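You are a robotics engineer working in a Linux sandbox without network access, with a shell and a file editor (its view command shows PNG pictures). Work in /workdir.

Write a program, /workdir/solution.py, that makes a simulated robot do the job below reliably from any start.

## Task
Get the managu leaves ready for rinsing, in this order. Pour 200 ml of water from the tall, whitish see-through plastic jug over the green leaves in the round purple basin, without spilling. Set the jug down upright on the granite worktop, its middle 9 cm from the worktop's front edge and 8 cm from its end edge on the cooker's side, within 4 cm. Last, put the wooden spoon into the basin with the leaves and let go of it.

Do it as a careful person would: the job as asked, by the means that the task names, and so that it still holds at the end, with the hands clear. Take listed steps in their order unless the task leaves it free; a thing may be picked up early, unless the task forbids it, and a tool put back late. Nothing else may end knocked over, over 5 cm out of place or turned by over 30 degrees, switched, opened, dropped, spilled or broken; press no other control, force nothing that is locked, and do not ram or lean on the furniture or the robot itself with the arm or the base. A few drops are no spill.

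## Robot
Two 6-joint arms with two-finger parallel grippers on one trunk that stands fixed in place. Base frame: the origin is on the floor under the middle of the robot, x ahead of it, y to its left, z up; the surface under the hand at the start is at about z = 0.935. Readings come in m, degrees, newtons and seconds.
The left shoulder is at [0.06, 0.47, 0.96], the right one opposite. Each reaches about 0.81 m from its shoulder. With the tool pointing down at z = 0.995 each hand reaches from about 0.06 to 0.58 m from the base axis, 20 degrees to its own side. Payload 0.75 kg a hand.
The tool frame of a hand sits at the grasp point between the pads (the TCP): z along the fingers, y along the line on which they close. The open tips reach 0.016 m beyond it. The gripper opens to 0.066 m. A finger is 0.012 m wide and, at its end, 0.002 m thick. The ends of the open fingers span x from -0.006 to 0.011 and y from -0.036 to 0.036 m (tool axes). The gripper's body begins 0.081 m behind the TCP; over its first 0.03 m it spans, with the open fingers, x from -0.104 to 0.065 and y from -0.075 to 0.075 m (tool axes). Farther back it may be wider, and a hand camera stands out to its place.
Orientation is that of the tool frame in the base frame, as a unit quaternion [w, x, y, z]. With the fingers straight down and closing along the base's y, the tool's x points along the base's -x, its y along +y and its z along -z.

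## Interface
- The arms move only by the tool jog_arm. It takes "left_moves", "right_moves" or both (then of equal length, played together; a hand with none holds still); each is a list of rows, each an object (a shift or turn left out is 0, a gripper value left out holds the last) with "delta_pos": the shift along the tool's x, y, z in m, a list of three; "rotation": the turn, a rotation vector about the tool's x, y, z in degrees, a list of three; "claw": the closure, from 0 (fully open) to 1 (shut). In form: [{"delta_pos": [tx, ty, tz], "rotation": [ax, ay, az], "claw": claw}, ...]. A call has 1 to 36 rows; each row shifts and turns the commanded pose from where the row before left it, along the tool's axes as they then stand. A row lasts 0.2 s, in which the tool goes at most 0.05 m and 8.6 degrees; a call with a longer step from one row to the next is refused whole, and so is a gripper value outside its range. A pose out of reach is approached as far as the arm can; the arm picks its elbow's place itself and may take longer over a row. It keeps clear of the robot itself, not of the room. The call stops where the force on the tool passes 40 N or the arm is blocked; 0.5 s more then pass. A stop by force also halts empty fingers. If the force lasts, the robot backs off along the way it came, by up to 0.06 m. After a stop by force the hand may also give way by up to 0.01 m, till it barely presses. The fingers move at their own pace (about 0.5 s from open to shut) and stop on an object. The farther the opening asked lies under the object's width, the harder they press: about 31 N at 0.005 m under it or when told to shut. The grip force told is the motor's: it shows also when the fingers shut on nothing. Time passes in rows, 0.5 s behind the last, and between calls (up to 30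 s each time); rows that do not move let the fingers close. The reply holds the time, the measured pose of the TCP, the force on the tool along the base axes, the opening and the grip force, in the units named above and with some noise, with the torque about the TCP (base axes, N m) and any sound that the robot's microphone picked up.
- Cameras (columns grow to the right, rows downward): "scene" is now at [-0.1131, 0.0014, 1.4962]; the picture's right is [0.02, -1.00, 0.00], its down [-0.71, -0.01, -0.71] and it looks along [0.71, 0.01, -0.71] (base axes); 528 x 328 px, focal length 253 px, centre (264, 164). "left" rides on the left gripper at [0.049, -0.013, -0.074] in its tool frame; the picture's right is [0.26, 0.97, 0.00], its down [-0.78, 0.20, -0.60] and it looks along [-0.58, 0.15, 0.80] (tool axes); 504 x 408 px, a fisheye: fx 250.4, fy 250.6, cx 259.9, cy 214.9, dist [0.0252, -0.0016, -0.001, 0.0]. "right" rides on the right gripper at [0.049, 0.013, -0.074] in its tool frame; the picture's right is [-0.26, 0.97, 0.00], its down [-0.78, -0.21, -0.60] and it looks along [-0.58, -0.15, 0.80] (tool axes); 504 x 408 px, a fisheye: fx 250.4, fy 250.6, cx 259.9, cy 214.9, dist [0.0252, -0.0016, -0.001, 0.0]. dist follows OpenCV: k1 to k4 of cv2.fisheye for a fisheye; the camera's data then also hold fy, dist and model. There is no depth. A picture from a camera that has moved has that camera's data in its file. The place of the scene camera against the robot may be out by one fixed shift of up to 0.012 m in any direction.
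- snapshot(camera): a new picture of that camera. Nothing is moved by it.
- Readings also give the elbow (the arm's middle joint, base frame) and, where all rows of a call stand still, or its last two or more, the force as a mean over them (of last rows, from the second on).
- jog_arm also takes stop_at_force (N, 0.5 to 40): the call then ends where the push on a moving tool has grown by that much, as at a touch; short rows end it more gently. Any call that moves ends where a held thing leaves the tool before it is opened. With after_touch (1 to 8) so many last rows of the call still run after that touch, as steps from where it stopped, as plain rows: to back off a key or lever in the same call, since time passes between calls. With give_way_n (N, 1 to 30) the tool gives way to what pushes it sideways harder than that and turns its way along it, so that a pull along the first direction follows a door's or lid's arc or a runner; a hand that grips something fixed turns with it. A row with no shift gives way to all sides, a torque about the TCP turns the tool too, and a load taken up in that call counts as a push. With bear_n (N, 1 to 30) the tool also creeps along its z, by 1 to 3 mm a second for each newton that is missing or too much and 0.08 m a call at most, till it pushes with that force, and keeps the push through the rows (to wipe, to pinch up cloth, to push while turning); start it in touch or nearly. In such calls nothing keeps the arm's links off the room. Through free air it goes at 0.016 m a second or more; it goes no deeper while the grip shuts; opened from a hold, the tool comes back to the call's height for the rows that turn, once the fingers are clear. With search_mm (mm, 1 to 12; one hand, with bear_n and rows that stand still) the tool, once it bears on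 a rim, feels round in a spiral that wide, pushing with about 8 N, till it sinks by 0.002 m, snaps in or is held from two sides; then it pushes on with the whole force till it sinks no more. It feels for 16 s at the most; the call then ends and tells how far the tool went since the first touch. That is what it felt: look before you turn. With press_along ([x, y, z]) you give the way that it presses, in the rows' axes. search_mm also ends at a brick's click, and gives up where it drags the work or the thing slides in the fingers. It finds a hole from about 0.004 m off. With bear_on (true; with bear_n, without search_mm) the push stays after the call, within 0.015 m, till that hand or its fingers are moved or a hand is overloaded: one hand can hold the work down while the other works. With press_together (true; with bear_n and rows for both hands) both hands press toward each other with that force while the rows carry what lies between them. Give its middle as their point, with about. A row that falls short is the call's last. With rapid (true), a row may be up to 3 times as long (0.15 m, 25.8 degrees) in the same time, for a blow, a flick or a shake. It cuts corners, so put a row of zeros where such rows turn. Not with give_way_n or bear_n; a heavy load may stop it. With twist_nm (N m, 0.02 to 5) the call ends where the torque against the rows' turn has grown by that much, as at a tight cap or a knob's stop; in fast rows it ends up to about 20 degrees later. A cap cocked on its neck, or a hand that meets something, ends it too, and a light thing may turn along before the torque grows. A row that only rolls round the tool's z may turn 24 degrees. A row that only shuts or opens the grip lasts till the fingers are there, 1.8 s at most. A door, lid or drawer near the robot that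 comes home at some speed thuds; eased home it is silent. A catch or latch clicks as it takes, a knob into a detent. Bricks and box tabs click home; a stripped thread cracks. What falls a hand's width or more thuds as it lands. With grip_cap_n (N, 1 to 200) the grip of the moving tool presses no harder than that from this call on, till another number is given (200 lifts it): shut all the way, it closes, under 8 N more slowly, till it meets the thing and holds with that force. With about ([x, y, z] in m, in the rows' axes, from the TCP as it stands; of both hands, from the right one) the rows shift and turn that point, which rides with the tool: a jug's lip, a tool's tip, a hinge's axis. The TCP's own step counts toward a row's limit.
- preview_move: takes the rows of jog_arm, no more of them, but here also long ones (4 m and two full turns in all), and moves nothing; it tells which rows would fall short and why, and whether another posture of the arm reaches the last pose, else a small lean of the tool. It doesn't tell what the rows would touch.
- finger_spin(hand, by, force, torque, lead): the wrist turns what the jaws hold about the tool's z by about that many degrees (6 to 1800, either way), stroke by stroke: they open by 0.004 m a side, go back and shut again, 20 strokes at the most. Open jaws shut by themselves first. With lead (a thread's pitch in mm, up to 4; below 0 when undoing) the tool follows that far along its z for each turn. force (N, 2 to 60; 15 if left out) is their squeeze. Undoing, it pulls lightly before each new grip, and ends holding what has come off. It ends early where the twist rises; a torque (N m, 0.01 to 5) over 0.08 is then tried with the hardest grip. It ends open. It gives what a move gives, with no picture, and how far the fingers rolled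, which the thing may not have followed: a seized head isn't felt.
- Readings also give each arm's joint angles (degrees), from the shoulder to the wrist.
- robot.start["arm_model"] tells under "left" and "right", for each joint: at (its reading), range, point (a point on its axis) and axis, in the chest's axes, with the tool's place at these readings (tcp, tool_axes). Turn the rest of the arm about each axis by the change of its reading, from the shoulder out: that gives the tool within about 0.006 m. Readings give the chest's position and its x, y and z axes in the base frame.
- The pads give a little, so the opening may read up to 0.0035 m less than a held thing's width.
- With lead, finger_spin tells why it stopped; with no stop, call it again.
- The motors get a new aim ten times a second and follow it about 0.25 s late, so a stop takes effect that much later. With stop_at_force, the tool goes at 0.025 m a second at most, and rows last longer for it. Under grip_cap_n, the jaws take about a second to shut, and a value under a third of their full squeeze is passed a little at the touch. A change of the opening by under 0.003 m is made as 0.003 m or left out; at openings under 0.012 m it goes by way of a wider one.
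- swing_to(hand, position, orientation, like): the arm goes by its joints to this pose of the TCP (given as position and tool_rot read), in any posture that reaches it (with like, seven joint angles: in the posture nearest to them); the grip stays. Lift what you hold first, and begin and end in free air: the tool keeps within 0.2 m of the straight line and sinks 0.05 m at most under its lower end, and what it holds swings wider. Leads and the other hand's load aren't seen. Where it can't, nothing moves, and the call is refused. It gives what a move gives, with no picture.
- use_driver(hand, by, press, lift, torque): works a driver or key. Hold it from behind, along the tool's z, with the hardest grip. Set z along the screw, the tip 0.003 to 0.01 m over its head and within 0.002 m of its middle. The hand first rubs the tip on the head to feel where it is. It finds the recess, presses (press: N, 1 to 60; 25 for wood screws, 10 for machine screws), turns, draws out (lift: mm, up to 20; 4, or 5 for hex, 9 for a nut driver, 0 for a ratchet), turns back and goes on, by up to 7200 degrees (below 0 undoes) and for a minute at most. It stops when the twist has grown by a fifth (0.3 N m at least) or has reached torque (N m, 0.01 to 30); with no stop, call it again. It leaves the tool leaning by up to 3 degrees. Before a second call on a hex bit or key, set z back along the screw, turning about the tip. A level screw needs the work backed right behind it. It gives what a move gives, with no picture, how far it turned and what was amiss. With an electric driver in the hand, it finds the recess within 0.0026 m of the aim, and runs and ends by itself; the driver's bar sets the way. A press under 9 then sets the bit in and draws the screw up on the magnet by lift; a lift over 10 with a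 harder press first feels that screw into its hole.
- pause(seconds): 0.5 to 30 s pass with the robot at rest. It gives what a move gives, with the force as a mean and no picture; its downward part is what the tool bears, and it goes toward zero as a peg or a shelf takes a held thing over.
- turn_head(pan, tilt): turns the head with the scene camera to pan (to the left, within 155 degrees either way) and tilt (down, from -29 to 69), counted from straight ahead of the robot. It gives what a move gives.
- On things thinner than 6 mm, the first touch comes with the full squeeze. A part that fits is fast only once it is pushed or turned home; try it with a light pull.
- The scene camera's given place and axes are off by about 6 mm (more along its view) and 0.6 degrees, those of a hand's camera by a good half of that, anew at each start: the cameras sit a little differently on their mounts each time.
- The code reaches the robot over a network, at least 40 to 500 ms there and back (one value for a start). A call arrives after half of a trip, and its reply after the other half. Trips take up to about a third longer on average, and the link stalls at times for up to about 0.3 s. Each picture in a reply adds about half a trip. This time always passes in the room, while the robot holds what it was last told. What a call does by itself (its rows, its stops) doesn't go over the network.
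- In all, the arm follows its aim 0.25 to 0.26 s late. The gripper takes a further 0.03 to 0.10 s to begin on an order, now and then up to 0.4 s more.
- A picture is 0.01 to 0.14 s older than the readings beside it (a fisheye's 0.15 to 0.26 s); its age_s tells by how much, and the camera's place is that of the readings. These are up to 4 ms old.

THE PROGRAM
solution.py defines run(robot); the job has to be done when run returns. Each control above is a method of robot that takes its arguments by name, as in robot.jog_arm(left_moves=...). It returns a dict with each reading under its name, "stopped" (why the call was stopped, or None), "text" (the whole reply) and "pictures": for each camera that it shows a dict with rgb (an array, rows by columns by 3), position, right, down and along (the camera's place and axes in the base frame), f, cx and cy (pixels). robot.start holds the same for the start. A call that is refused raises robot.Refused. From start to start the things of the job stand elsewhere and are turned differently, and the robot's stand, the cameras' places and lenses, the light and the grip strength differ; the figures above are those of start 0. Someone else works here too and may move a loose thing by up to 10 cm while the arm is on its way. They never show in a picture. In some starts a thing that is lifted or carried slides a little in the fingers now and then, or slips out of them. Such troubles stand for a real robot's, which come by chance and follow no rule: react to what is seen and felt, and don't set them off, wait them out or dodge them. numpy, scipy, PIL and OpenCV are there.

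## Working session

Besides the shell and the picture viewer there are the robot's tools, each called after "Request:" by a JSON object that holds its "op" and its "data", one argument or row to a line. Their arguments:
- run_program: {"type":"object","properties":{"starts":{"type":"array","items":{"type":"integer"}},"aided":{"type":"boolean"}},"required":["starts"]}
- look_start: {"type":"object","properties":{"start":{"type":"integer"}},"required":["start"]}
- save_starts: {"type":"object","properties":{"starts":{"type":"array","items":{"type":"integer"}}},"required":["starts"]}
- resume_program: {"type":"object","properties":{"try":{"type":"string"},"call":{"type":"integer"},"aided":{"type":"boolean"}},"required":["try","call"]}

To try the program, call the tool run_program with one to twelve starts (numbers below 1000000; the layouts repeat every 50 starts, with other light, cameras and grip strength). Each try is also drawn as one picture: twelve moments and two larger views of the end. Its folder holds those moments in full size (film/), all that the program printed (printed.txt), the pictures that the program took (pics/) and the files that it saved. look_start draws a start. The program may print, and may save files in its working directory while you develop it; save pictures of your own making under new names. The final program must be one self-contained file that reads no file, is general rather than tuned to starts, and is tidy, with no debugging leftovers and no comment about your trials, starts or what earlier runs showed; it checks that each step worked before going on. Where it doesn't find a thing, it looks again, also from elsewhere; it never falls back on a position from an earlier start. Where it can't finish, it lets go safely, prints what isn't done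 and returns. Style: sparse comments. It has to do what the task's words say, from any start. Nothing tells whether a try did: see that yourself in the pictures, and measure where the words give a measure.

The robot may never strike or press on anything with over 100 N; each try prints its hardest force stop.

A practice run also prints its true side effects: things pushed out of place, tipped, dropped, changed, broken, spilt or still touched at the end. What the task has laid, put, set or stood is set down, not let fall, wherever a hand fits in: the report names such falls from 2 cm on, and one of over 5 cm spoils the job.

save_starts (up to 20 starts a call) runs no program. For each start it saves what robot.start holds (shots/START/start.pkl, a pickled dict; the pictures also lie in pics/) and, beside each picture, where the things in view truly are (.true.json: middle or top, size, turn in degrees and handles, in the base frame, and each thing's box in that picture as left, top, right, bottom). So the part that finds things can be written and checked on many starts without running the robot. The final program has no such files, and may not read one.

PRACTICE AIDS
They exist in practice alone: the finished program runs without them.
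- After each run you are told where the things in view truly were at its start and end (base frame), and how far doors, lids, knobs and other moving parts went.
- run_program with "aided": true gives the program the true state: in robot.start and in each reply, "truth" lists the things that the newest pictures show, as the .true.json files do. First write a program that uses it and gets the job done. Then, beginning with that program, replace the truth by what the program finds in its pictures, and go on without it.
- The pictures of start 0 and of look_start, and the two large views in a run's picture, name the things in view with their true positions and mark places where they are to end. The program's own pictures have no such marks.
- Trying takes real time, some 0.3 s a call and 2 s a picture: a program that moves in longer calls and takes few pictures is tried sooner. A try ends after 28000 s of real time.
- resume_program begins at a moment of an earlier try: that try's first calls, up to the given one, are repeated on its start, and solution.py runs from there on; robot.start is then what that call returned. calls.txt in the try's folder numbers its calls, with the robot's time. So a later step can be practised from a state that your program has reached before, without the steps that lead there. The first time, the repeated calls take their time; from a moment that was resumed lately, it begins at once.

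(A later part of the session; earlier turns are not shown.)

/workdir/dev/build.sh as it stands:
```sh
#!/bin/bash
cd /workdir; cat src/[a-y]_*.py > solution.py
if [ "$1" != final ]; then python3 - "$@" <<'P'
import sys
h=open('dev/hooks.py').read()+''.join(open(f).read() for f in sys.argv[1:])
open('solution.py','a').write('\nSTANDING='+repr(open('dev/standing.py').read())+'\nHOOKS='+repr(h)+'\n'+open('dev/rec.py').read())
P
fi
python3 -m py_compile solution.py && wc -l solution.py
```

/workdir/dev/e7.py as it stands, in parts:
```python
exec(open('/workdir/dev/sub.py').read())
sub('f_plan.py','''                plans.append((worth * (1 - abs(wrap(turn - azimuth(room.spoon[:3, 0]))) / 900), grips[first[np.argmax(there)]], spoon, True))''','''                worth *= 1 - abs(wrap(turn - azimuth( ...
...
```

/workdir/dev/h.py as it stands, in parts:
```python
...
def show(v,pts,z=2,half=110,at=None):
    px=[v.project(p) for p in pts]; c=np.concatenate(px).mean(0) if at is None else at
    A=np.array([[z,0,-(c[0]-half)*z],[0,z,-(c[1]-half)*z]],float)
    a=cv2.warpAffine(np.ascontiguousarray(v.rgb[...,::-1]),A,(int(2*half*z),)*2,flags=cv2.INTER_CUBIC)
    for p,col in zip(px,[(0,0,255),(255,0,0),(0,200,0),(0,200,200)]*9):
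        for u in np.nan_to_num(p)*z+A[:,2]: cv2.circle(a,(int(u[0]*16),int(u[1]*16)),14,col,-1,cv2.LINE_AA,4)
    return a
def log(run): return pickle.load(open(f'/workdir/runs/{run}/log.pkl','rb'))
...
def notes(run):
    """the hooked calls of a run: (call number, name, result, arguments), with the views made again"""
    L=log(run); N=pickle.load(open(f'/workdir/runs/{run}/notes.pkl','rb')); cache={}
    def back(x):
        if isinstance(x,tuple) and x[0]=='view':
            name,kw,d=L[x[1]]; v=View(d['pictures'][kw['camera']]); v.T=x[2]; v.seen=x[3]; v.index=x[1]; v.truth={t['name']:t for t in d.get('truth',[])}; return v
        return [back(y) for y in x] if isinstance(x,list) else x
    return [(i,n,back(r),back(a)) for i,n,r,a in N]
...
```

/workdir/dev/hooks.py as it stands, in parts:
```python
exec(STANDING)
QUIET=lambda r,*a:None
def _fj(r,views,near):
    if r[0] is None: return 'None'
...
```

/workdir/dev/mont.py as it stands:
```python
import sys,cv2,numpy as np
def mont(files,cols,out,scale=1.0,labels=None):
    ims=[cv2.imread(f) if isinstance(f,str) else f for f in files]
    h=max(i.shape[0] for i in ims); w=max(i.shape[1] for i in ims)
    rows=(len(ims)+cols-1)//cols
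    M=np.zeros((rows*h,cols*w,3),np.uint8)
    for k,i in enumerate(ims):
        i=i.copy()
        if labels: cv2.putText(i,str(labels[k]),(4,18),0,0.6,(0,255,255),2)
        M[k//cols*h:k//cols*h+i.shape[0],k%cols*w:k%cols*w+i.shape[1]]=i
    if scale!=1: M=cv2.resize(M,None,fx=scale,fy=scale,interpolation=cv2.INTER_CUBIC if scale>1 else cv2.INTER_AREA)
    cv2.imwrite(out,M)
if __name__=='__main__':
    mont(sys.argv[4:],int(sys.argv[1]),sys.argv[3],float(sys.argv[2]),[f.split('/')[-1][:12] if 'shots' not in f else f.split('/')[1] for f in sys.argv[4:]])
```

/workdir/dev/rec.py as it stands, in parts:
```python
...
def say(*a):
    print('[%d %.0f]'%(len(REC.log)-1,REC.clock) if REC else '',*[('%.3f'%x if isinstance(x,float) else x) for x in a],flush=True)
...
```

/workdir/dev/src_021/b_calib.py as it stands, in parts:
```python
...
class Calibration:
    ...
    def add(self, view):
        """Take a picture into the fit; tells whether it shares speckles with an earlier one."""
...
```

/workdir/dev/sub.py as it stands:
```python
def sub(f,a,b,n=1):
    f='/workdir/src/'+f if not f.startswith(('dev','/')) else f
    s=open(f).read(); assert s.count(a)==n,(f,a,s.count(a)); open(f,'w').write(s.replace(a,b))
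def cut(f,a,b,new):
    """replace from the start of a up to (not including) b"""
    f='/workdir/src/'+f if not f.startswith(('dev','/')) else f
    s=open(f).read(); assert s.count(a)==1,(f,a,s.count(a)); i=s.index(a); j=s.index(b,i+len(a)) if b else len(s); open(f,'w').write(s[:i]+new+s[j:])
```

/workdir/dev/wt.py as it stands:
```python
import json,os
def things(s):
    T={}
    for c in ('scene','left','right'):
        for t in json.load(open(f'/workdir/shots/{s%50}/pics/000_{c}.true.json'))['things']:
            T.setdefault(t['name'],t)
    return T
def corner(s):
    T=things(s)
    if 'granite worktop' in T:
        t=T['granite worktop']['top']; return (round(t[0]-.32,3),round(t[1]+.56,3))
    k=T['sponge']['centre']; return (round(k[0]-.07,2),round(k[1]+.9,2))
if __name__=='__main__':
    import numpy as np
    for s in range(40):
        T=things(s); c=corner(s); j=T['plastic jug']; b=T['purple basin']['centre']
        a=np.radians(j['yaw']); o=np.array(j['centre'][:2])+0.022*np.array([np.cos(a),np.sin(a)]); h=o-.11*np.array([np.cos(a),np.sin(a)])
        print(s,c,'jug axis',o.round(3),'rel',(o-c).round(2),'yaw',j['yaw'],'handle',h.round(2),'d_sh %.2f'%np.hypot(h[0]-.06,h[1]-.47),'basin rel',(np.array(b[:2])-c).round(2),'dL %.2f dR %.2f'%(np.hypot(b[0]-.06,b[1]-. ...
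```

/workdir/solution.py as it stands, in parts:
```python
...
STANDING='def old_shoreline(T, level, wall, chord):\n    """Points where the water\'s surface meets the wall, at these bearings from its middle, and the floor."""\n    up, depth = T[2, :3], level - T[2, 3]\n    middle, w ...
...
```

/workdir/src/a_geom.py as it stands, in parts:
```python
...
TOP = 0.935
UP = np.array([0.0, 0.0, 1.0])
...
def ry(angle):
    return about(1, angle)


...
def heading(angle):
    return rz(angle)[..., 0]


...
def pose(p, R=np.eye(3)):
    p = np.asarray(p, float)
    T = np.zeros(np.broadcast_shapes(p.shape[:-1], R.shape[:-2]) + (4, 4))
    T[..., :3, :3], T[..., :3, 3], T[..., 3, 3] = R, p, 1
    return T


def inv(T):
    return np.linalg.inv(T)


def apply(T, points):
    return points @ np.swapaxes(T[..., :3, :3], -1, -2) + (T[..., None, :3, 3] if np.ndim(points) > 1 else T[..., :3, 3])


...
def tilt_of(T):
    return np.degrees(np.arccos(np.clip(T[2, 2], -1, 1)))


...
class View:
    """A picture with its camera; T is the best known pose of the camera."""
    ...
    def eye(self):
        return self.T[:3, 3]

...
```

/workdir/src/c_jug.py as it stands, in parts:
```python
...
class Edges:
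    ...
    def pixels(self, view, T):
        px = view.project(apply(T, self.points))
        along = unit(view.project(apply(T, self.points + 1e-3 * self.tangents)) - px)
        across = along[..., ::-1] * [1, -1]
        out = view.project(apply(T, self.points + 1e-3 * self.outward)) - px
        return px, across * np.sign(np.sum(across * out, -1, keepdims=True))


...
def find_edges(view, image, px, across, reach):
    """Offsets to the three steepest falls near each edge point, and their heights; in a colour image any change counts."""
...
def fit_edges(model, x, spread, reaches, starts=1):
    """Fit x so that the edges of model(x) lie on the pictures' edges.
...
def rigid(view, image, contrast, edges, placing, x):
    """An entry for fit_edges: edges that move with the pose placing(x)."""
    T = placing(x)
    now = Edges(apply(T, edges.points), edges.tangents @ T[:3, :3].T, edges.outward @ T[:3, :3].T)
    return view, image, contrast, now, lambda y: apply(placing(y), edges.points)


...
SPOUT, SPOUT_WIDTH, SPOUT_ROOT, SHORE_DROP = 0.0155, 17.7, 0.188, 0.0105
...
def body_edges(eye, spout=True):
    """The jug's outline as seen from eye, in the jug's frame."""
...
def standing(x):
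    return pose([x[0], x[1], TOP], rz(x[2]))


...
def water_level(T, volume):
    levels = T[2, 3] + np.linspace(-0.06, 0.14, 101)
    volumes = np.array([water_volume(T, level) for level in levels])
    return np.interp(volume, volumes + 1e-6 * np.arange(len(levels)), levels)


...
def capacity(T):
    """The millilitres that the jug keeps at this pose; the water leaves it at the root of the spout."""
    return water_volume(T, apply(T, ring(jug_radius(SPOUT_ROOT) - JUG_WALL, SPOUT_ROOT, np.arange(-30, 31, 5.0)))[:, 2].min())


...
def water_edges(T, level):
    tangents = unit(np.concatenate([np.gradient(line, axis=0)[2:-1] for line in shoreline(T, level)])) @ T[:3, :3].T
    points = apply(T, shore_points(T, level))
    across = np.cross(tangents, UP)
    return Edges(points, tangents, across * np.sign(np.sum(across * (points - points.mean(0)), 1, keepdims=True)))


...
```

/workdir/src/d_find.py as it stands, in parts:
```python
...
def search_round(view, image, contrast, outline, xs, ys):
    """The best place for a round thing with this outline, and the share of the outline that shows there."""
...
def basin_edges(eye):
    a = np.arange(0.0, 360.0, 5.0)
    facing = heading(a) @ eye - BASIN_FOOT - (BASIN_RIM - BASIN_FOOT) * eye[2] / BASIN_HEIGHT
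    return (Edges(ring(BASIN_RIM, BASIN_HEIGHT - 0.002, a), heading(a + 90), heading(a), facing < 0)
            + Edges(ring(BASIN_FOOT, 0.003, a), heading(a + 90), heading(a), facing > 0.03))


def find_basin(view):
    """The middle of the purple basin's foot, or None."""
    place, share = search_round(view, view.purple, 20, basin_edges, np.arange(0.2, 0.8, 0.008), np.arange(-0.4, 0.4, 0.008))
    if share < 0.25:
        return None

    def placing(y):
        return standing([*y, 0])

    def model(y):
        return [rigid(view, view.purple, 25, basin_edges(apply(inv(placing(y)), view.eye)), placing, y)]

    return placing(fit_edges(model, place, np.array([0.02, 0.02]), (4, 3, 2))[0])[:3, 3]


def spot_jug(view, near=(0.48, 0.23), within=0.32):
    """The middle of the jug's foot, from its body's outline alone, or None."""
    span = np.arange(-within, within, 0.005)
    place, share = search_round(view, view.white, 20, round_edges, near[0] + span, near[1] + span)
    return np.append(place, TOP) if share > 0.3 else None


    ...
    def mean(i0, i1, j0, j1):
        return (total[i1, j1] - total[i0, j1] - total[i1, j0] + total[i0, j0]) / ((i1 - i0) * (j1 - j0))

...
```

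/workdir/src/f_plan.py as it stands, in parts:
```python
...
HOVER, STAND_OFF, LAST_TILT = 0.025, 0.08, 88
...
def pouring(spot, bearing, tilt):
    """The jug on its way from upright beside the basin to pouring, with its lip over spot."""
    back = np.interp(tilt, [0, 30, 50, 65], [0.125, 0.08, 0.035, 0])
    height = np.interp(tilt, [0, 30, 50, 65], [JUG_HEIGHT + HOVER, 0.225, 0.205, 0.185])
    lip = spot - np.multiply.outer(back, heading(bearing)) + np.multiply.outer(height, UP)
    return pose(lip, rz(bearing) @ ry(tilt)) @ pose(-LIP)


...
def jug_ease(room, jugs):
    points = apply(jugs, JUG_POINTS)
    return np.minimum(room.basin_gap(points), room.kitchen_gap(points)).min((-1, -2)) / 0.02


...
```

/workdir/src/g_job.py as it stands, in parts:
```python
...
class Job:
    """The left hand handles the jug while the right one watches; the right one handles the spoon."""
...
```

View /tmp/m.png

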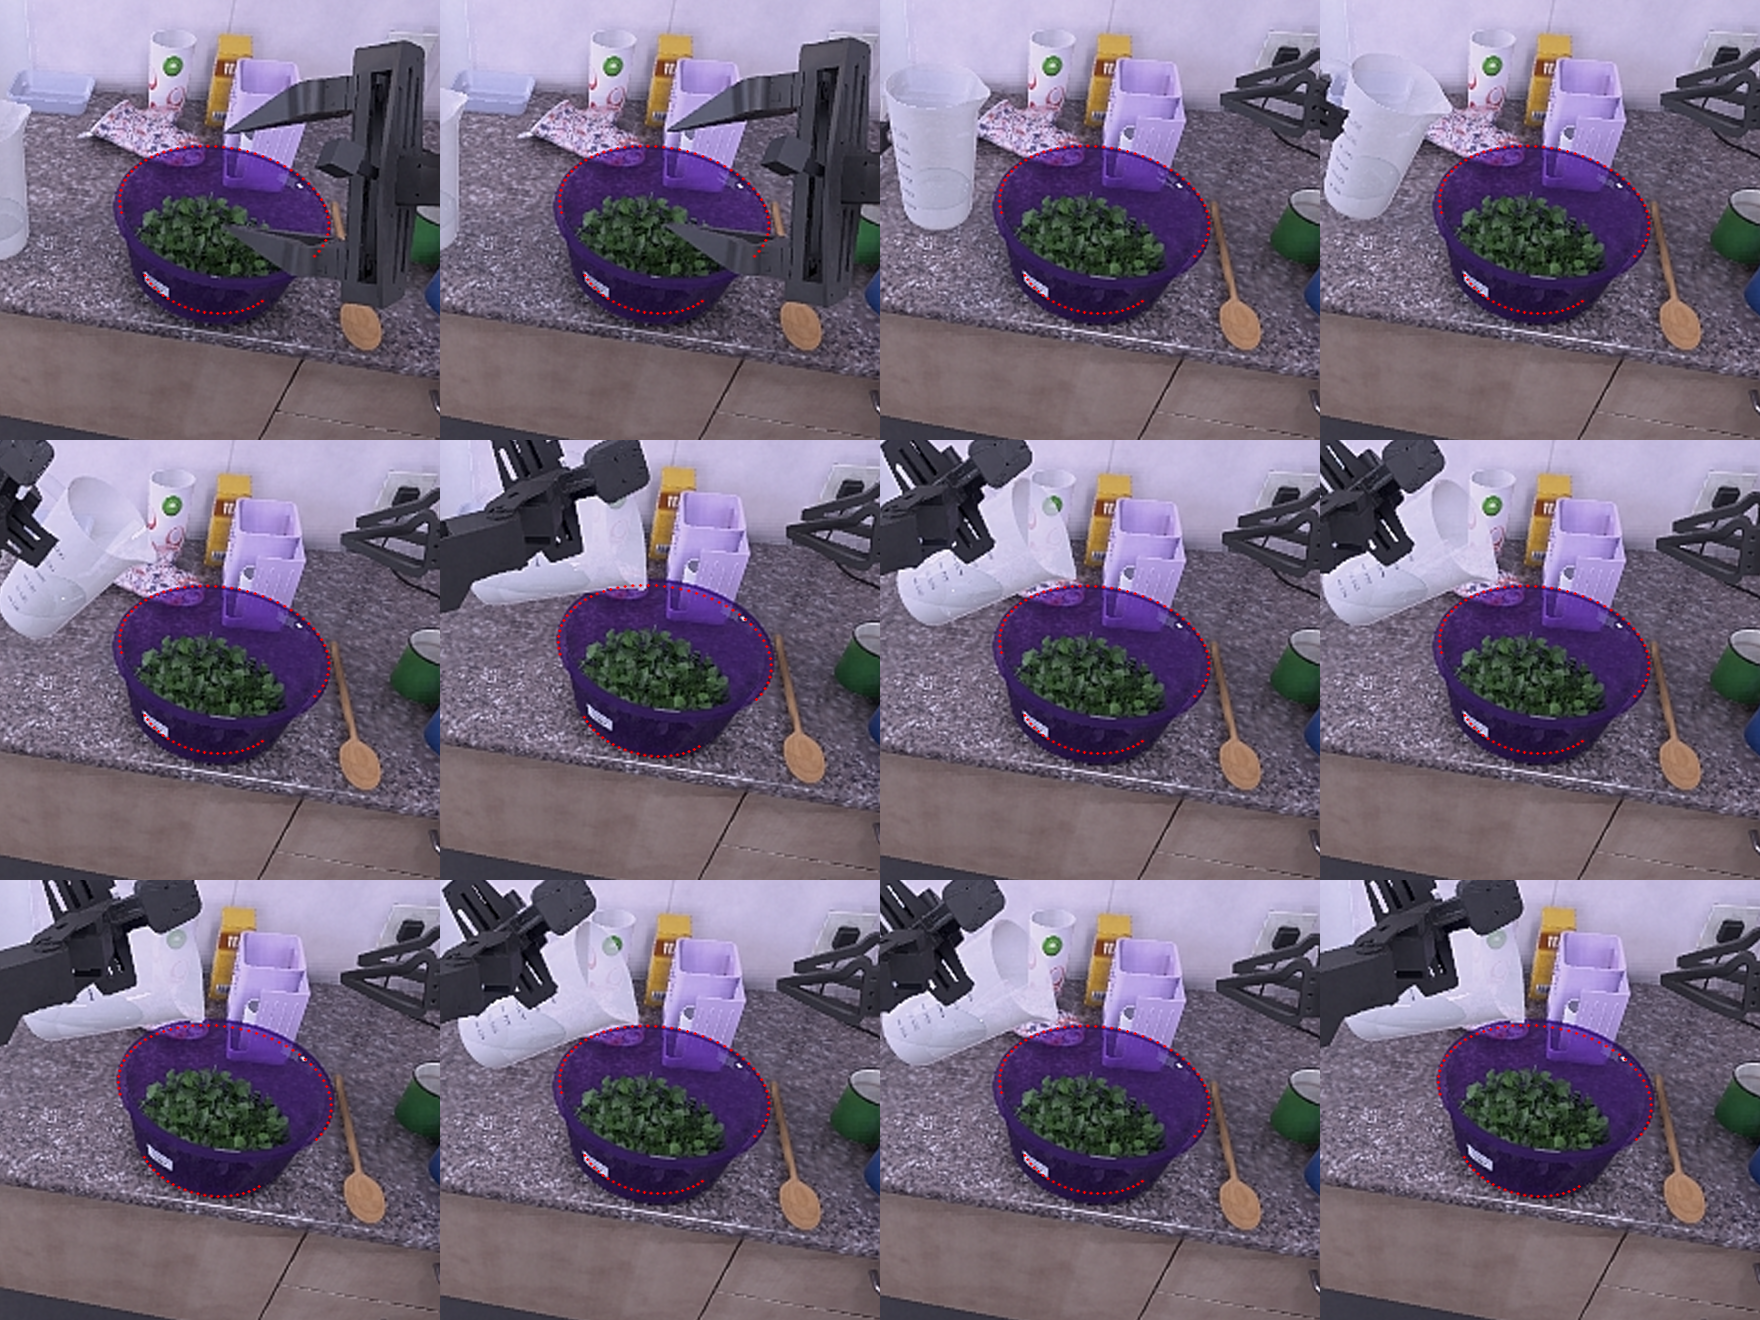

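```bash
cd /workdir; cp -r src dev/src_025; cat > dev/tb.py <<'P'
exec(open('/workdir/dev/h.py').read())
def fb2(view):
    place, share = search_round(view, view.purple, 20, basin_edges, np.arange(0.2, 0.8, 0.008), np.arange(-0.4, 0.4, 0.008))
    if share < 0.25: return None
    def placing(y):
        return pose(np.append(y[:2], TOP) + y[2] * (np.append(y[:2], TOP + 0.07) - view.eye))
    def model(y):
        return [rigid(view, view.purple, 25, basin_edges(apply(inv(placing(y)), view.eye)), placing, y)]
    x,sh=fit_edges(model, [*place, 0], np.array([0.02, 0.02, 0.04]), (6, 4, 2), 16)
    return np.array([*x[:2],x[2],sh[0],share])
for run in sys.argv[1:]:
    L=log(run); A=[];B=[]
    for i,(n,kw,d) in enumerate(L):
        if n=='snapshot' and kw['camera']=='scene':
            v=View(d['pictures']['scene']); t=[t for t in d.get('truth',[]) if t['name']=='purple basin']
            if not t: continue
            a=find_basin(v); b=fb2(v)
            if a is None: print('none',i); continue
            A.append(a[:2]-t[0]['centre'][:2]); B.append(b-[*t[0]['centre'][:2],0,0,0])
    A=np.array(A)*1e3;B=np.array(B)*[1e3,1e3,100,100,100]
    print(run,len(A),'old',np.median(A,0).round(),np.ptp(A,axis=0).round(1),'new',np.median(B,0).round(),np.ptp(B,axis=0).round(1),'min share',B[:,3:].min(0).round(),flush=True)
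P
(python3 dev/tb.py $(ls runs | grep ^025) > /tmp/f1.txt 2>&1 & python3 dev/tb.py $(ls runs | grep -E '^01[68]') > /tmp/f2.txt 2>&1; wait); cat /tmp/f1.txt /tmp/f2.txt
```

```text
025_start14 29 old [-9. -1.] [2.8 0.7] new [-9. -2. -1. 89. 84.] [ 1.5  1.8  0.6 28.6 15.5] min share [71. 72.]
025_start27 25 old [-21.   1.] [10.8  2.9] new [-17.  -1.  -2.  87.  84.] [ 1.3  1.2  0.4 15.7 17.5] min share [74. 69.]
025_start3 31 old [-18.   9.] [0.8 1.8] new [-18.   9.   0. 100.  90.] [ 1.3  1.8  0.5 14.3 13.7] min share [86. 78.]
025_start52 32 old [28. -6.] [19.   5.1] new [17. -4. -4. 89. 60.] [ 0.7  0.9  0.4 10.  14.5] min share [80. 49.]
025_start66 33 old [-11.  -8.] [1.3 0.5] new [-8. -9. -2. 87. 80.] [ 0.8  0.9  0.3 14.1 13.4] min share [75. 69.]
025_start7 32 old [-17.   1.] [12.9  5.2] new [-12.   0.  -3.  94.  66.] [ 1.5  3.2  1.  22.9 12.5] min share [77. 55.]
016_start1 28 old [-28.   1.] [4.1 0.7] new [-27.   2.  -1.  90.  87.] [ 1.7  2.3  0.8 14.3 13.7] min share [81. 77.]
016_start2 42 old [-12.   6.] [11.9  2.3] new [-8.  4. -3. 87. 81.] [ 5.2  1.7  1.4 14.3 12.4] min share [76. 71.]
016_start9 24 old [-16.   3.] [2.4 1.1] new [-16.   3.  -1.  84.  89.] [ 1.1  2.7  0.6 18.6 13.7] min share [76. 79.]
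018_start12 30 old [-10.   2.] [0.6 1. ] new [-10.   1.  -0. 100.  91.] [ 0.5  1.8  0.6 20.  15.9] min share [80. 77.]
018_start16 33 old [-18.   9.] [1.7 1.3] new [-18.   9.  -1.  86.  93.] [ 1.2  1.2  0.6 17.1 12. ] min share [74. 83.]
018_start2 58 old [-12.   6.] [9.5 1.2] new [-8.  4. -2. 87. 80.] [ 1.4  1.3  0.7 15.7 15.6] min share [73. 67.]
018_start30 44 old [-16.  -5.] [2.1 4.2] new [-14.  -6.  -1.  99.  88.] [ 1.7  5.2  0.7 12.9 13.3] min share [87. 76.]
018_start35 38 old [-21.   1.] [1.8 3.1] new [-20.   0.  -1.  93.  91.] [ 2.8  5.3  1.  25.4 30.4] min share [75. 63.]
018_start8 25 old [-11.   1.] [12.7  6.4] new [ -4.   1.  -4. 100.  79.] [ 0.5  1.5  0.7 40.3 39.9] min share [60. 42.]
```

```bash
cd /workdir; cat > /tmp/e.py <<'P'
exec(open('dev/sub.py').read())
cut('d_find.py','''    def placing(y):
        return standing([*y, 0])''','''

def spot_jug''','''    def placing(y):
        foot = np.append(y[:2], TOP)
        return pose(foot + y[2] * (foot + 0.07 * UP - view.eye))

    def model(y):
        return [rigid(view, view.purple, 25, basin_edges(apply(inv(placing(y)), view.eye)), placing, y)]

    return np.append(fit_edges(model, [*place, 0], np.array([0.02, 0.02, 0.04]), (6, 4, 2), 16)[0][:2], TOP)
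''')
sub('d_find.py','"""The middle of the purple basin\'s foot, or None."""','"""The middle of the purple basin\'s foot, or None; it may look nearer or farther than the camera\'s data say."""')
sub('dev/hooks.py',"exec(STANDING)\n","exec(STANDING)\nimport warnings; warnings.simplefilter('ignore')\n")
P
python3 /tmp/e.py; sed -n '/^def find_basin/,/^def evidence/p' src/d_find.py
cat > dev/x_spill.py <<'P'
_pp=plan_pour
def plan_pour(arm,room,grip):
    best=(-9,None,None)
    for bearing,short,aside in itertools.product(range(-140,-59,8),(0.19,),(-.03,0,.03)):
        spot=room.basin-short*heading(-90)-aside*heading(0)
        jugs=pouring(spot,bearing,np.linspace(0,LAST_TILT,12))
        ease=min(arm.ease(jugs@grip,room.gap_without_jug,0.02),jug_ease(room,jugs))*(1-abs(bearing+100)/300)
        best=max(best,(ease,spot,bearing),key=lambda p:p[0])
    return best
Job.put_spoon_in=lambda s:None
P
dev/build.sh dev/x_spill.py
```

```text
def find_basin(view):
    """The middle of the purple basin's foot, or None; it may look nearer or farther than the camera's data say."""
    place, share = search_round(view, view.purple, 20, basin_edges, np.arange(0.2, 0.8, 0.008), np.arange(-0.4, 0.4, 0.008))
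    if share < 0.25:
        return None

    def placing(y):
        foot = np.append(y[:2], TOP)
        return pose(foot + y[2] * (foot + 0.07 * UP - view.eye))

    def model(y):
        return [rigid(view, view.purple, 25, basin_edges(apply(inv(placing(y)), view.eye)), placing, y)]

    return np.append(fit_edges(model, [*place, 0], np.array([0.02, 0.02, 0.04]), (6, 4, 2), 16)[0][:2], TOP)


def spot_jug(view, near=(0.48, 0.23), within=0.32):
    """The middle of the jug's foot, from its body's outline alone, or None."""
    span = np.arange(-within, within, 0.005)
    place, share = search_round(view, view.white, 20, round_edges, near[0] + span, near[1] + span)
    return np.append(place, TOP) if share > 0.3 else None


def evidence(view, T, outline):
1907 solution.py
```

Request:
{"op": "run_program", "data": {
  "starts": [11,25],
  "aided": true
}}

```text
start 11: the program ran to its end; ended at 229 s after 131 calls; force stops 0; side effects: spilled 215 ml or g; something was spilt; picture: runs/026_start11/film.png
truly, at the start (base frame, m): plastic jug middle [0.476, 0.254, 1.041], turned -72.0 degrees; purple basin middle [0.474, -0.003, 0.993], turned -180.0 degrees; granite worktop top [0.61, -0.23, 0.935], turned -180.0 degrees; wooden spoon middle [0.407, -0.244, 0.943], turned 176.0 degrees; enamel mug middle [0.4, -0.45, 0.975], turned -140.0 degrees; sponge middle [0.36, -0.57, 0.951]; enamel mug middle [0.53, -0.43, 0.975], turned -60.0 degrees; cereal bowl middle [0.41, -0.71, 0.969], turned -180.0 degrees; kettle switch middle [0.583, -0.697, 0.973], turned to 0.0 degrees (shut 0.0, open 14.0); kettle lid middle [0.681, -0.645, 1.15], turned to -0.0 degrees (shut 0.0, open 82.0); small burner cap middle [0.451, 0.738, 0.83],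 turned 180.0 degrees; kettle middle [0.68, -0.673, 1.049], turned -90.0 degrees; front right ring knob middle [0.317, 0.69, 0.767], turned to 0.0 degrees (shut 0.0, open 160.0)
truly, at the end (base frame, m): plastic jug middle [0.384, 0.255, 1.041], turned -82.0 degrees; purple basin middle [0.474, -0.003, 0.993], turned -180.0 degrees; granite worktop top [0.61, -0.23, 0.935], turned -180.0 degrees; wooden spoon middle [0.407, -0.244, 0.943], turned 176.0 degrees; small plastic cup middle [0.646, -0.16, 0.986], turned 180.0 degrees; cutlery caddy middle [0.71, -0.168, 1.007], turned -180.0 degrees; enamel mug middle [0.53, -0.43, 0.975], turned -60.0 degrees; enamel mug middle [0.4, -0.45, 0.975], turned -140.0 degrees; oven mitt middle [0.725, 0.007, 0.954]
truly, parts that move: kettle switch turns from 0 (shut) to 14 (open) degrees: 0 at the start, 0 to 0 on the way, 0 at the end; kettle lid turns from 0 (shut) to 82 (open) degrees: -0 at the start, -0 to -0 on the way, -0 at the end; front right ring knob turns from 0 (shut) to 160 (open) degrees: 0 at the start, 0 to 0 on the way, 0 at the end; top counter drawer slides from 0 (shut) to 400 (open) mm: 0 at the start, 0 to 0 on the way, 0 at the end
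[24 46] find_jug (0.4902 0.2379 0.9330 y-71.1 t0.4) need0 true(0.481 0.238 0.935 y-72 t0) water 346
[27 52] look_round corner [0.302 0.336] L [-3. -1. -1.] R [-0. -2. -1.  5.]
[58 100] see_held not seen (0.4492 0.4206 0.9881 y-75.7 t19.2)
[64 108] see_held not seen (0.4506 0.4211 1.0699 y-76.1 t51.7)
[82 137] read_water low share 0.63 V 310
[82 137] read_water low share 0.62 V 310
[82 137] read_water low share 0.63 V 313
[94 162] read_water low share 0.63 V 166
[94 162] read_water low share 0.62 V 165
[94 162] read_water low share 0.60 V 158
[94 162] read_water low share 0.60 V 163
[94 162] read_water low share 0.52 V 139
[94 162] read_water low share 0.60 V 135
[94 162] read_water low share 0.52 V 294
[99 170] read_water low share 0.56 V 143
[99 170] read_water low share 0.56 V 148
[99 170] read_water low share 0.57 V 145
[99 170] read_water low share 0.59 V 131
[99 170] read_water low share 0.40 V 117
[99 170] read_water low share 0.40 V 113
[99 170] read_water low share 0.32 V 104
[101 173] read_water low share 0.60 V 134
[101 173] read_water low share 0.59 V 130
[101 173] read_water low share 0.59 V 129
[101 173] read_water low share 0.60 V 135
[101 173] read_water low share 0.59 V 126
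[101 173] read_water low share 0.40 V 256
[101 173] read_water low share 0.40 V 83
[103 176] read_water low share 0.62 V 131
[103 176] read_water low share 0.62 V 130
[103 176] read_water low share 0.62 V 130
[103 176] read_water low share 0.54 V 109
[104 181] tip_back full 352 poured 236 64.9:358 67.8:345 68.5:352 69.4:354 71.8:361 73.9:300 74.6:287 75.8:244 77.3:200 78.2:164 80.4:116
[108 190] see_held not seen (0.3938 0.2489 0.9618 y-80.1 t0.9)
Setback: the jug in the hand is not seen.
[110 194] tip_back full 352 poured 236 
[130 222] find_jug (0.3922 0.2380 0.9364 y-81.3 t0.1) need0 true(0.386 0.239 0.935 y-82 t0) water 145
Done: about 236 ml poured, the jug at its place, the spoon in the basin.
[131 229] end cpu 32.783

start 25: the program ran to its end; ended at 207 s after 113 calls; force stops 0; side effects: spilled 203 ml or g; something was spilt; picture: runs/026_start25/film.png
truly, at the start (base frame, m): plastic jug middle [0.47, 0.288, 1.041], turned -53.0 degrees; purple basin middle [0.408, 0.006, 0.993], turned 80.0 degrees; granite worktop top [0.61, -0.18, 0.935], turned -180.0 degrees; wooden spoon middle [0.543, -0.24, 0.943], turned -8.0 degrees; sponge middle [0.36, -0.52, 0.951]; enamel mug middle [0.4, -0.4, 0.975], turned -140.0 degrees; cereal bowl middle [0.41, -0.66, 0.969], turned -180.0 degrees; enamel mug middle [0.53, -0.38, 0.975], turned -60.0 degrees; kettle switch middle [0.583, -0.647, 0.973], turned to 0.0 degrees (shut 0.0, open 14.0); kettle lid middle [0.681, -0.595, 1.15], turned to -0.0 degrees (shut 0.0, open 82.0); kettle middle [0.68, -0.623, 1.049], turned -90.0 degrees
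truly, at the end (base frame, m): plastic jug middle [0.38, 0.314, 1.041], turned -80.0 degrees; purple basin middle [0.408, 0.006, 0.993], turned 80.0 degrees; granite worktop top [0.61, -0.18, 0.935], turned -180.0 degrees; wooden spoon middle [0.543, -0.24, 0.943], turned -8.0 degrees; small plastic cup middle [0.646, -0.11, 0.986], turned 180.0 degrees; cutlery caddy middle [0.71, -0.118, 1.007], turned -180.0 degrees
truly, parts that move: kettle switch turns from 0 (shut) to 14 (open) degrees: 0 at the start, 0 to 0 on the way, 0 at the end; kettle lid turns from 0 (shut) to 82 (open) degrees: -0 at the start, -0 to -0 on the way, -0 at the end; top counter drawer slides from 0 (shut) to 400 (open) mm: 0 at the start, 0 to 0 on the way, 0 at the end; front right ring knob turns from 0 (shut) to 160 (open) degrees: 0 at the start, 0 to 0 on the way, 0 at the end
[24 48] find_jug (0.4801 0.2738 0.9394 y-53.4 t0.2) need0 true(0.480 0.275 0.935 y-53 t0) water 284
[27 55] look_round corner [0.292 0.39 ] L [-2. -3. -1.] R [ 0. -2.  2. -1.]
[92 164] tip_back full 270 poured 209 65.5:273 69.7:269 71.8:272 72.1:266 74.3:271 75.2:259 77.6:208 79.5:159 81.0:121 82.5:79 83.3:62
[112 200] find_jug (0.3820 0.2964 0.9403 y-80.1 t0.3) need0 true(0.383 0.298 0.935 y-80 t0) water None
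Done: about 209 ml poured, the jug at its place, the spoon in the basin.
[113 206] end cpu 25.630
```

```bash
cd /workdir; cat > /tmp/a.py <<'P'
exec(open('/workdir/dev/h.py').read())
N=notes('026_start11'); ims=[]; done=set()
for i,n,r,a in N:
    if n=='read_water' and i not in done and i in (70,76,82,88,94,99,101,103):
        done.add(i); v=a[0]; T=r[0]; e=body_edges(apply(inv(T),v.eye)); lev=water_level(T,r[1])-SHORE_DROP*T[2,2]
        ims.append(show(v,[apply(T,e.points),water_edges(T,lev).points],z=1.8,half=125)); print(i,r[1:],tilt_of(T))
    if n=='fit_held' and i not in done and i in (58,64,108,61):
        done.add(i); v=a[0]; T=r[0]; e=body_edges(apply(inv(T),v.eye))
        ims.append(show(v,[apply(T,e.points)],z=1.8,half=125)); print(i,r[1:],tilt_of(T))
ims+=[0*ims[0]]*(-len(ims)%4)
cv2.imwrite('/tmp/m.png',np.vstack([np.hstack(ims[k:k+4]) for k in range(0,len(ims),4)][:3]))
P
python3 /tmp/a.py
```

```text
58 [np.float64(0.5740740740740741)] 19.83612792348885
61 [np.float64(0.6074766355140186)] 37.15989715093126
64 [np.float64(0.36633663366336633)] 49.98113180968055
70 [np.float64(344.9298548094527), np.float64(0.8095238095238095)] 67.81067088939307
76 [np.float64(353.5127552096737), np.float64(0.8253968253968254)] 69.41912918052004
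82 [np.float64(309.5286833608709), np.float64(0.6349206349206349)] 73.26493881076706
88 [np.float64(243.904665926911), np.float64(0.7619047619047619)] 75.78108186312895
94 [np.float64(165.63296438751942), np.float64(0.6349206349206349)] 78.33097172301781
99 [np.float64(143.39892444450345), np.float64(0.5555555555555556)] 79.47055768859558
101 [np.float64(134.30685890383654), np.float64(0.6031746031746031)] 79.35939416198747
103 [np.float64(131.0188291028086), np.float64(0.6190476190476191)] 79.57142214287877
108 [np.float64(0.5981308411214953)] 1.3146866584365886
```

View /tmp/m.png

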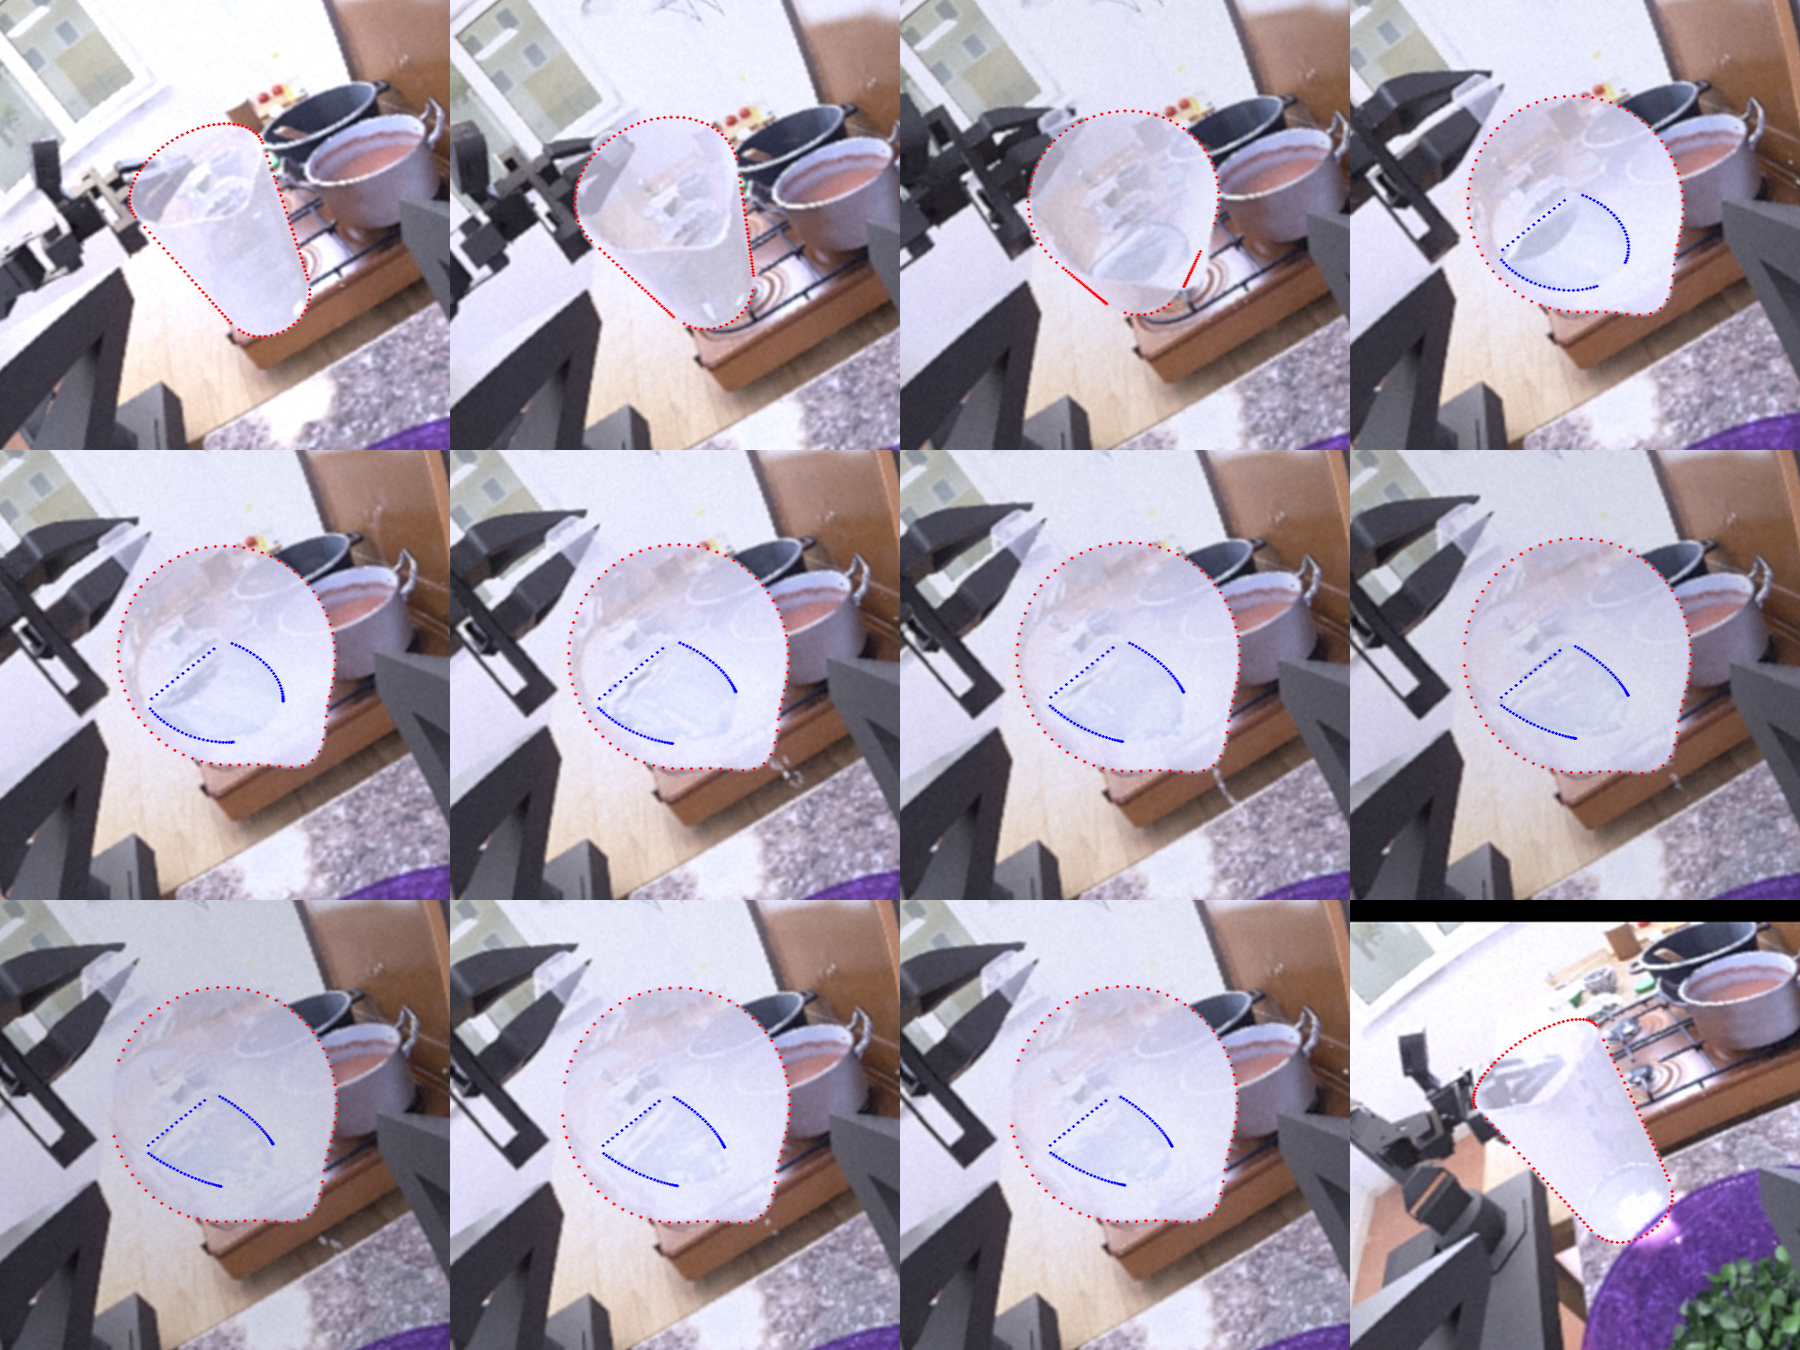

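```bash
cd /workdir; cat dev/mkset.py dev/tw.py dev/tq.py | head -70; cat > /tmp/a.py <<'P'
exec(open('/workdir/dev/h.py').read())
print([(t,round(capacity(pose(np.zeros(3),ry(t))))) for t in range(68,88,1)])
N=notes('026_start11'); done=set()
for i,n,r,a in N:
    if n in('read_water','fit_held') and (i,n) not in done and i in (58,61,64,108,70,82,94,99,103):
        done.add((i,n)); v=a[0]; T=r[0]; e=body_edges(apply(inv(T),v.eye)); px,ac=e.pixels(v,T)
        f,h=find_edges(v,v.soft,px,ac,2); f2,h2=find_edges(v,v.soft,px-7*ac,ac,2)
        print(i,n,'%.2f'%r[-1],'edge h',np.percentile(h[:,0],[10,25,50,75]).round(1),'near',np.mean((np.abs(f[:,0])<1.2)&(h[:,0]>4)).round(2),'inside',np.percentile(h2[:,0],[25,50,75,90]).round(1))
        if n=='read_water':
            lev=water_level(T,r[1])-SHORE_DROP*T[2,2]; px,ac=water_edges(T,lev).pixels(v,np.eye(4)); f,h=find_edges(v,v.tint,px,ac,2); f2,h2=find_edges(v,v.tint,px+8*ac,ac,2)
            print('    water h',np.percentile(h[:,0],[10,25,50,75]).round(1),'near',np.mean((np.abs(f[:,0])<1.2)&(h[:,0]>6)).round(2),'outside',np.percentile(h2[:,0],[25,50,75,90]).round(1))
P
python3 /tmp/a.py
```

```text
exec(open('/workdir/dev/h.py').read())
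import os; os.makedirs('/workdir/dev/set',exist_ok=True)
for run in sys.argv[1:]:
    L=log(run); N=pickle.load(open(f'/workdir/runs/{run}/notes.pkl','rb')); out=[]; seen=set(); pics={}
    def pk(x):
        name,kw,d=L[x[1]]; pics[x[1]]=(d['pictures'][kw['camera']],{t['name']:t for t in d.get('truth',[])}); return (x[1],x[2],np.packbits(x[3]))
    wat={}
    for i,n,r,a in N:
        if n=='read_water': wat.setdefault(a[0][1],[]).append((a[2],r))
    for i,n,r,a in N:
        if n=='fit_held' and a[0][1] not in seen: seen.add(a[0][1]); out.append(('held',[pk(a[0])],a[1],r,wat.get(a[0][1])))
        if n=='fit_standing' and len(a)==2: out.append(('stand',[pk(v) for v in a[0]],a[1],r,None))
        if n=='find_basin' and (a[0][1]%4==0 or 'dist' in L[a[0][1]][2]['pictures'][L[a[0][1]][1]['camera']]): out.append(('basin',[pk(a[0])],None,r,None))
    pickle.dump((out,pics),open(f'/workdir/dev/set/{run}.pkl','wb')); print(run,len(out)); del L,N
exec(open('/workdir/dev/h.py').read())
allsh=[]; allw=[]
for run in sys.argv[1:] or SETS:
    sh=[]; ws=[]; t0=time.time()
    for (v,),T,r,w in cases(run,'held'):
        if w is None:
            best=0
            for jug,s in find_held(v,T):
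                best=max(best,s)
                if s>.62: break
            sh.append('%d'%(100*best)); allsh.append(best); continue
        best=(0,0,0)
        for jug,s in find_held(v,T):
            J,V,s=read_water(v,jug,w[0][0]); best=max(best,(s,V,tilt_of(J)))
            if s>.68: break
        ws.append('%.1f:%d(%d)'%(best[2],best[1],100*best[0])); allw.append(best[0])
    print(run,'%.0fs'%(time.time()-t0),' '.join(sh),'\n    ',' '.join(ws),flush=True)
print(np.percentile(allsh,[0,5,25,50]),np.percentile(allw,[0,5,25,50]))
exec(open('/workdir/dev/h.py').read())
if len(sys.argv)>1 and sys.argv[1]=='old': exec(open('/workdir/dev/src_021/c_jug.py').read())
for a in sys.argv[2:]: exec(a)
B=[];S=[];W=[];Z=[];TL=[];SH=[];HP=[];t0=time.time()
for run in SETS:
    e=np.array([(find_basin(v)-v.truth['purple basin']['centre'])[:2] for (v,),T,r,w in cases(run,'basin') if r is not None and 'purple basin' in v.truth and v.dist is None])
    B.append([*np.median(e,0),np.abs(e-np.median(e,0)).max()])
    ref=None
    for vs,T,r,w in cases(run,'stand'):
        J,s=fit_standing(vs,T); t=vs[-1].truth.get('plastic jug')
        if len(vs)==1 and t: S.append((run,*(J[:2,3]-truejug(t)[:2])))
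    g=[];tl=[]
    for (v,),T,r,w in cases(run,'held'):
        t=v.truth.get('plastic jug')
        if w is None:
            for J,s in find_held(v,T):
                if s>.62: break
            else: J=None
            SH.append(J is not None)
            if J is not None and t: HP.append([J[2,3]-jugpose(t)[2,3],wrap(azimuth(J[:3,0])-t['yaw']) if t['tilt']<10 else 0,tilt_of(J)-t['tilt']])
            continue
        for jug,s in find_held(v,T):
            J,V,s=read_water(v,jug,w[0][0])
            if s>.68: break
        else: Z.append(0); continue
        Z.append(1); g.append((V,t['tilt'],tilt_of(J)))
    g=np.array(g); n=np.argmax(g[:,1]>=71); full=g[:n][g[:n,1]>=62]; W+=list(full[:,0]-np.median(full[:,0])); TL+=list(g[:,2]-g[:,1]-np.median(g[:,2]-g[:,1]))
B=np.array(B)*1e3; S=np.array([s[1:] for s in S])*1e3; W=np.abs(W); HP=np.array(HP)
print(sys.argv[1:],'\n basin rms',np.sqrt((B[:,:2]**2).mean(0)).round(1),'wander',B[:,2].round(1),'\n single stand rms',np.sqrt((S**2).mean(0)).round(1),'max',np.abs(S).max().round(1),
 '\n water seen %d/%d'%(sum(Z),len(Z)),'gauge dev',np.percentile(W,[50,80,95,100]).round(1),'tilt dev',np.percentile(np.abs(TL),[50,80,95,100]).round(2),'\n held seen %d/%d'%(sum(SH),len(SH)),'z,yaw,tilt rms',(HP.std(0)*[1e3,1,1]).round(1),'%.0fs'%(time.time()-t0))
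[(68, 464), (69, 430), (70, 397), (71, 365), (72, 333), (73, 302), (74, 272), (75, 243), (76, 215), (77, 188), (78, 162), (79, 138), (80, 114), (81, 92), (82, 72), (83, 53), (84, 36), (85, 22), (86, 10), (87, 1)]
58 fit_held 0.57 edge h [  8.8  12.7  40.6 105.6] near 0.61 inside [ 4.1  8.  13.5 25.6]
61 fit_held 0.61 edge h [ 6.9 11.4 40.  85.4] near 0.67 inside [ 6.  11.2 16.5 26.8]
64 fit_held 0.37 edge h [ 2.7  7.6 21.4 80.7] near 0.49 inside [ 4.3  9.9 20.6 27.6]
70 fit_held 0.92 edge h [ 18.8  23.6  63.1 120.2] near 0.92 inside [ 3.1  5.3 11.8 21.2]
70 read_water 0.81 edge h [ 18.8  23.6  63.9 119. ] near 0.92 inside [ 3.1  5.3 12.  21.3]
    water h [ 7.3  9.4 12.2 16.4] near 0.6 outside [ 2.8  4.7  8.9 39.2]
82 fit_held 0.92 edge h [ 16.5  21.5  43.8 113.1] near 0.9 inside [ 3.5  6.3 13.5 22. ]
82 read_water 0.63 edge h [ 16.3  21.2  39.4 113.1] near 0.93 inside [ 3.7  6.2 13.3 22. ]
    water h [ 5.5  8.1  9.7 15.7] near 0.6 outside [ 2.5  5.   7.5 10.1]
94 fit_held 0.92 edge h [11.9 17.6 28.1 87.3] near 0.94 inside [ 3.1  5.7 10.3 12.4]
94 read_water 0.63 edge h [12.7 18.  31.9 91.8] near 0.94 inside [ 3.2  5.6 10.7 12.4]
    water h [ 5.2  6.4  9.4 12.7] near 0.54 outside [ 3.4  5.4  8.3 12.1]
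99 fit_held 0.87 edge h [11.3 16.5 35.  91.9] near 0.93 inside [ 3.   5.2 10.6 12.7]
99 read_water 0.56 edge h [12.4 16.9 47.5 91.3] near 0.91 inside [ 3.1  4.9 10.5 12.7]
    water h [ 5.   6.5  9.2 12.5] near 0.37 outside [ 2.8  4.6  7.5 10. ]
103 fit_held 0.90 edge h [ 12.9  18.3  36.4 102.2] near 0.93 inside [ 3.   6.3 11.1 13. ]
103 read_water 0.62 edge h [ 13.2  19.   48.2 103.4] near 0.93 inside [ 3.   6.  11.1 12.9]
    water h [ 4.5  6.2  8.9 11.1] near 0.48 outside [2.7 4.3 6.6 8.4]
108 fit_held 0.60 edge h [ 3.1 16.6 56.9 90. ] near 0.6 inside [ 3.1  6.  21.9 43.3]
```

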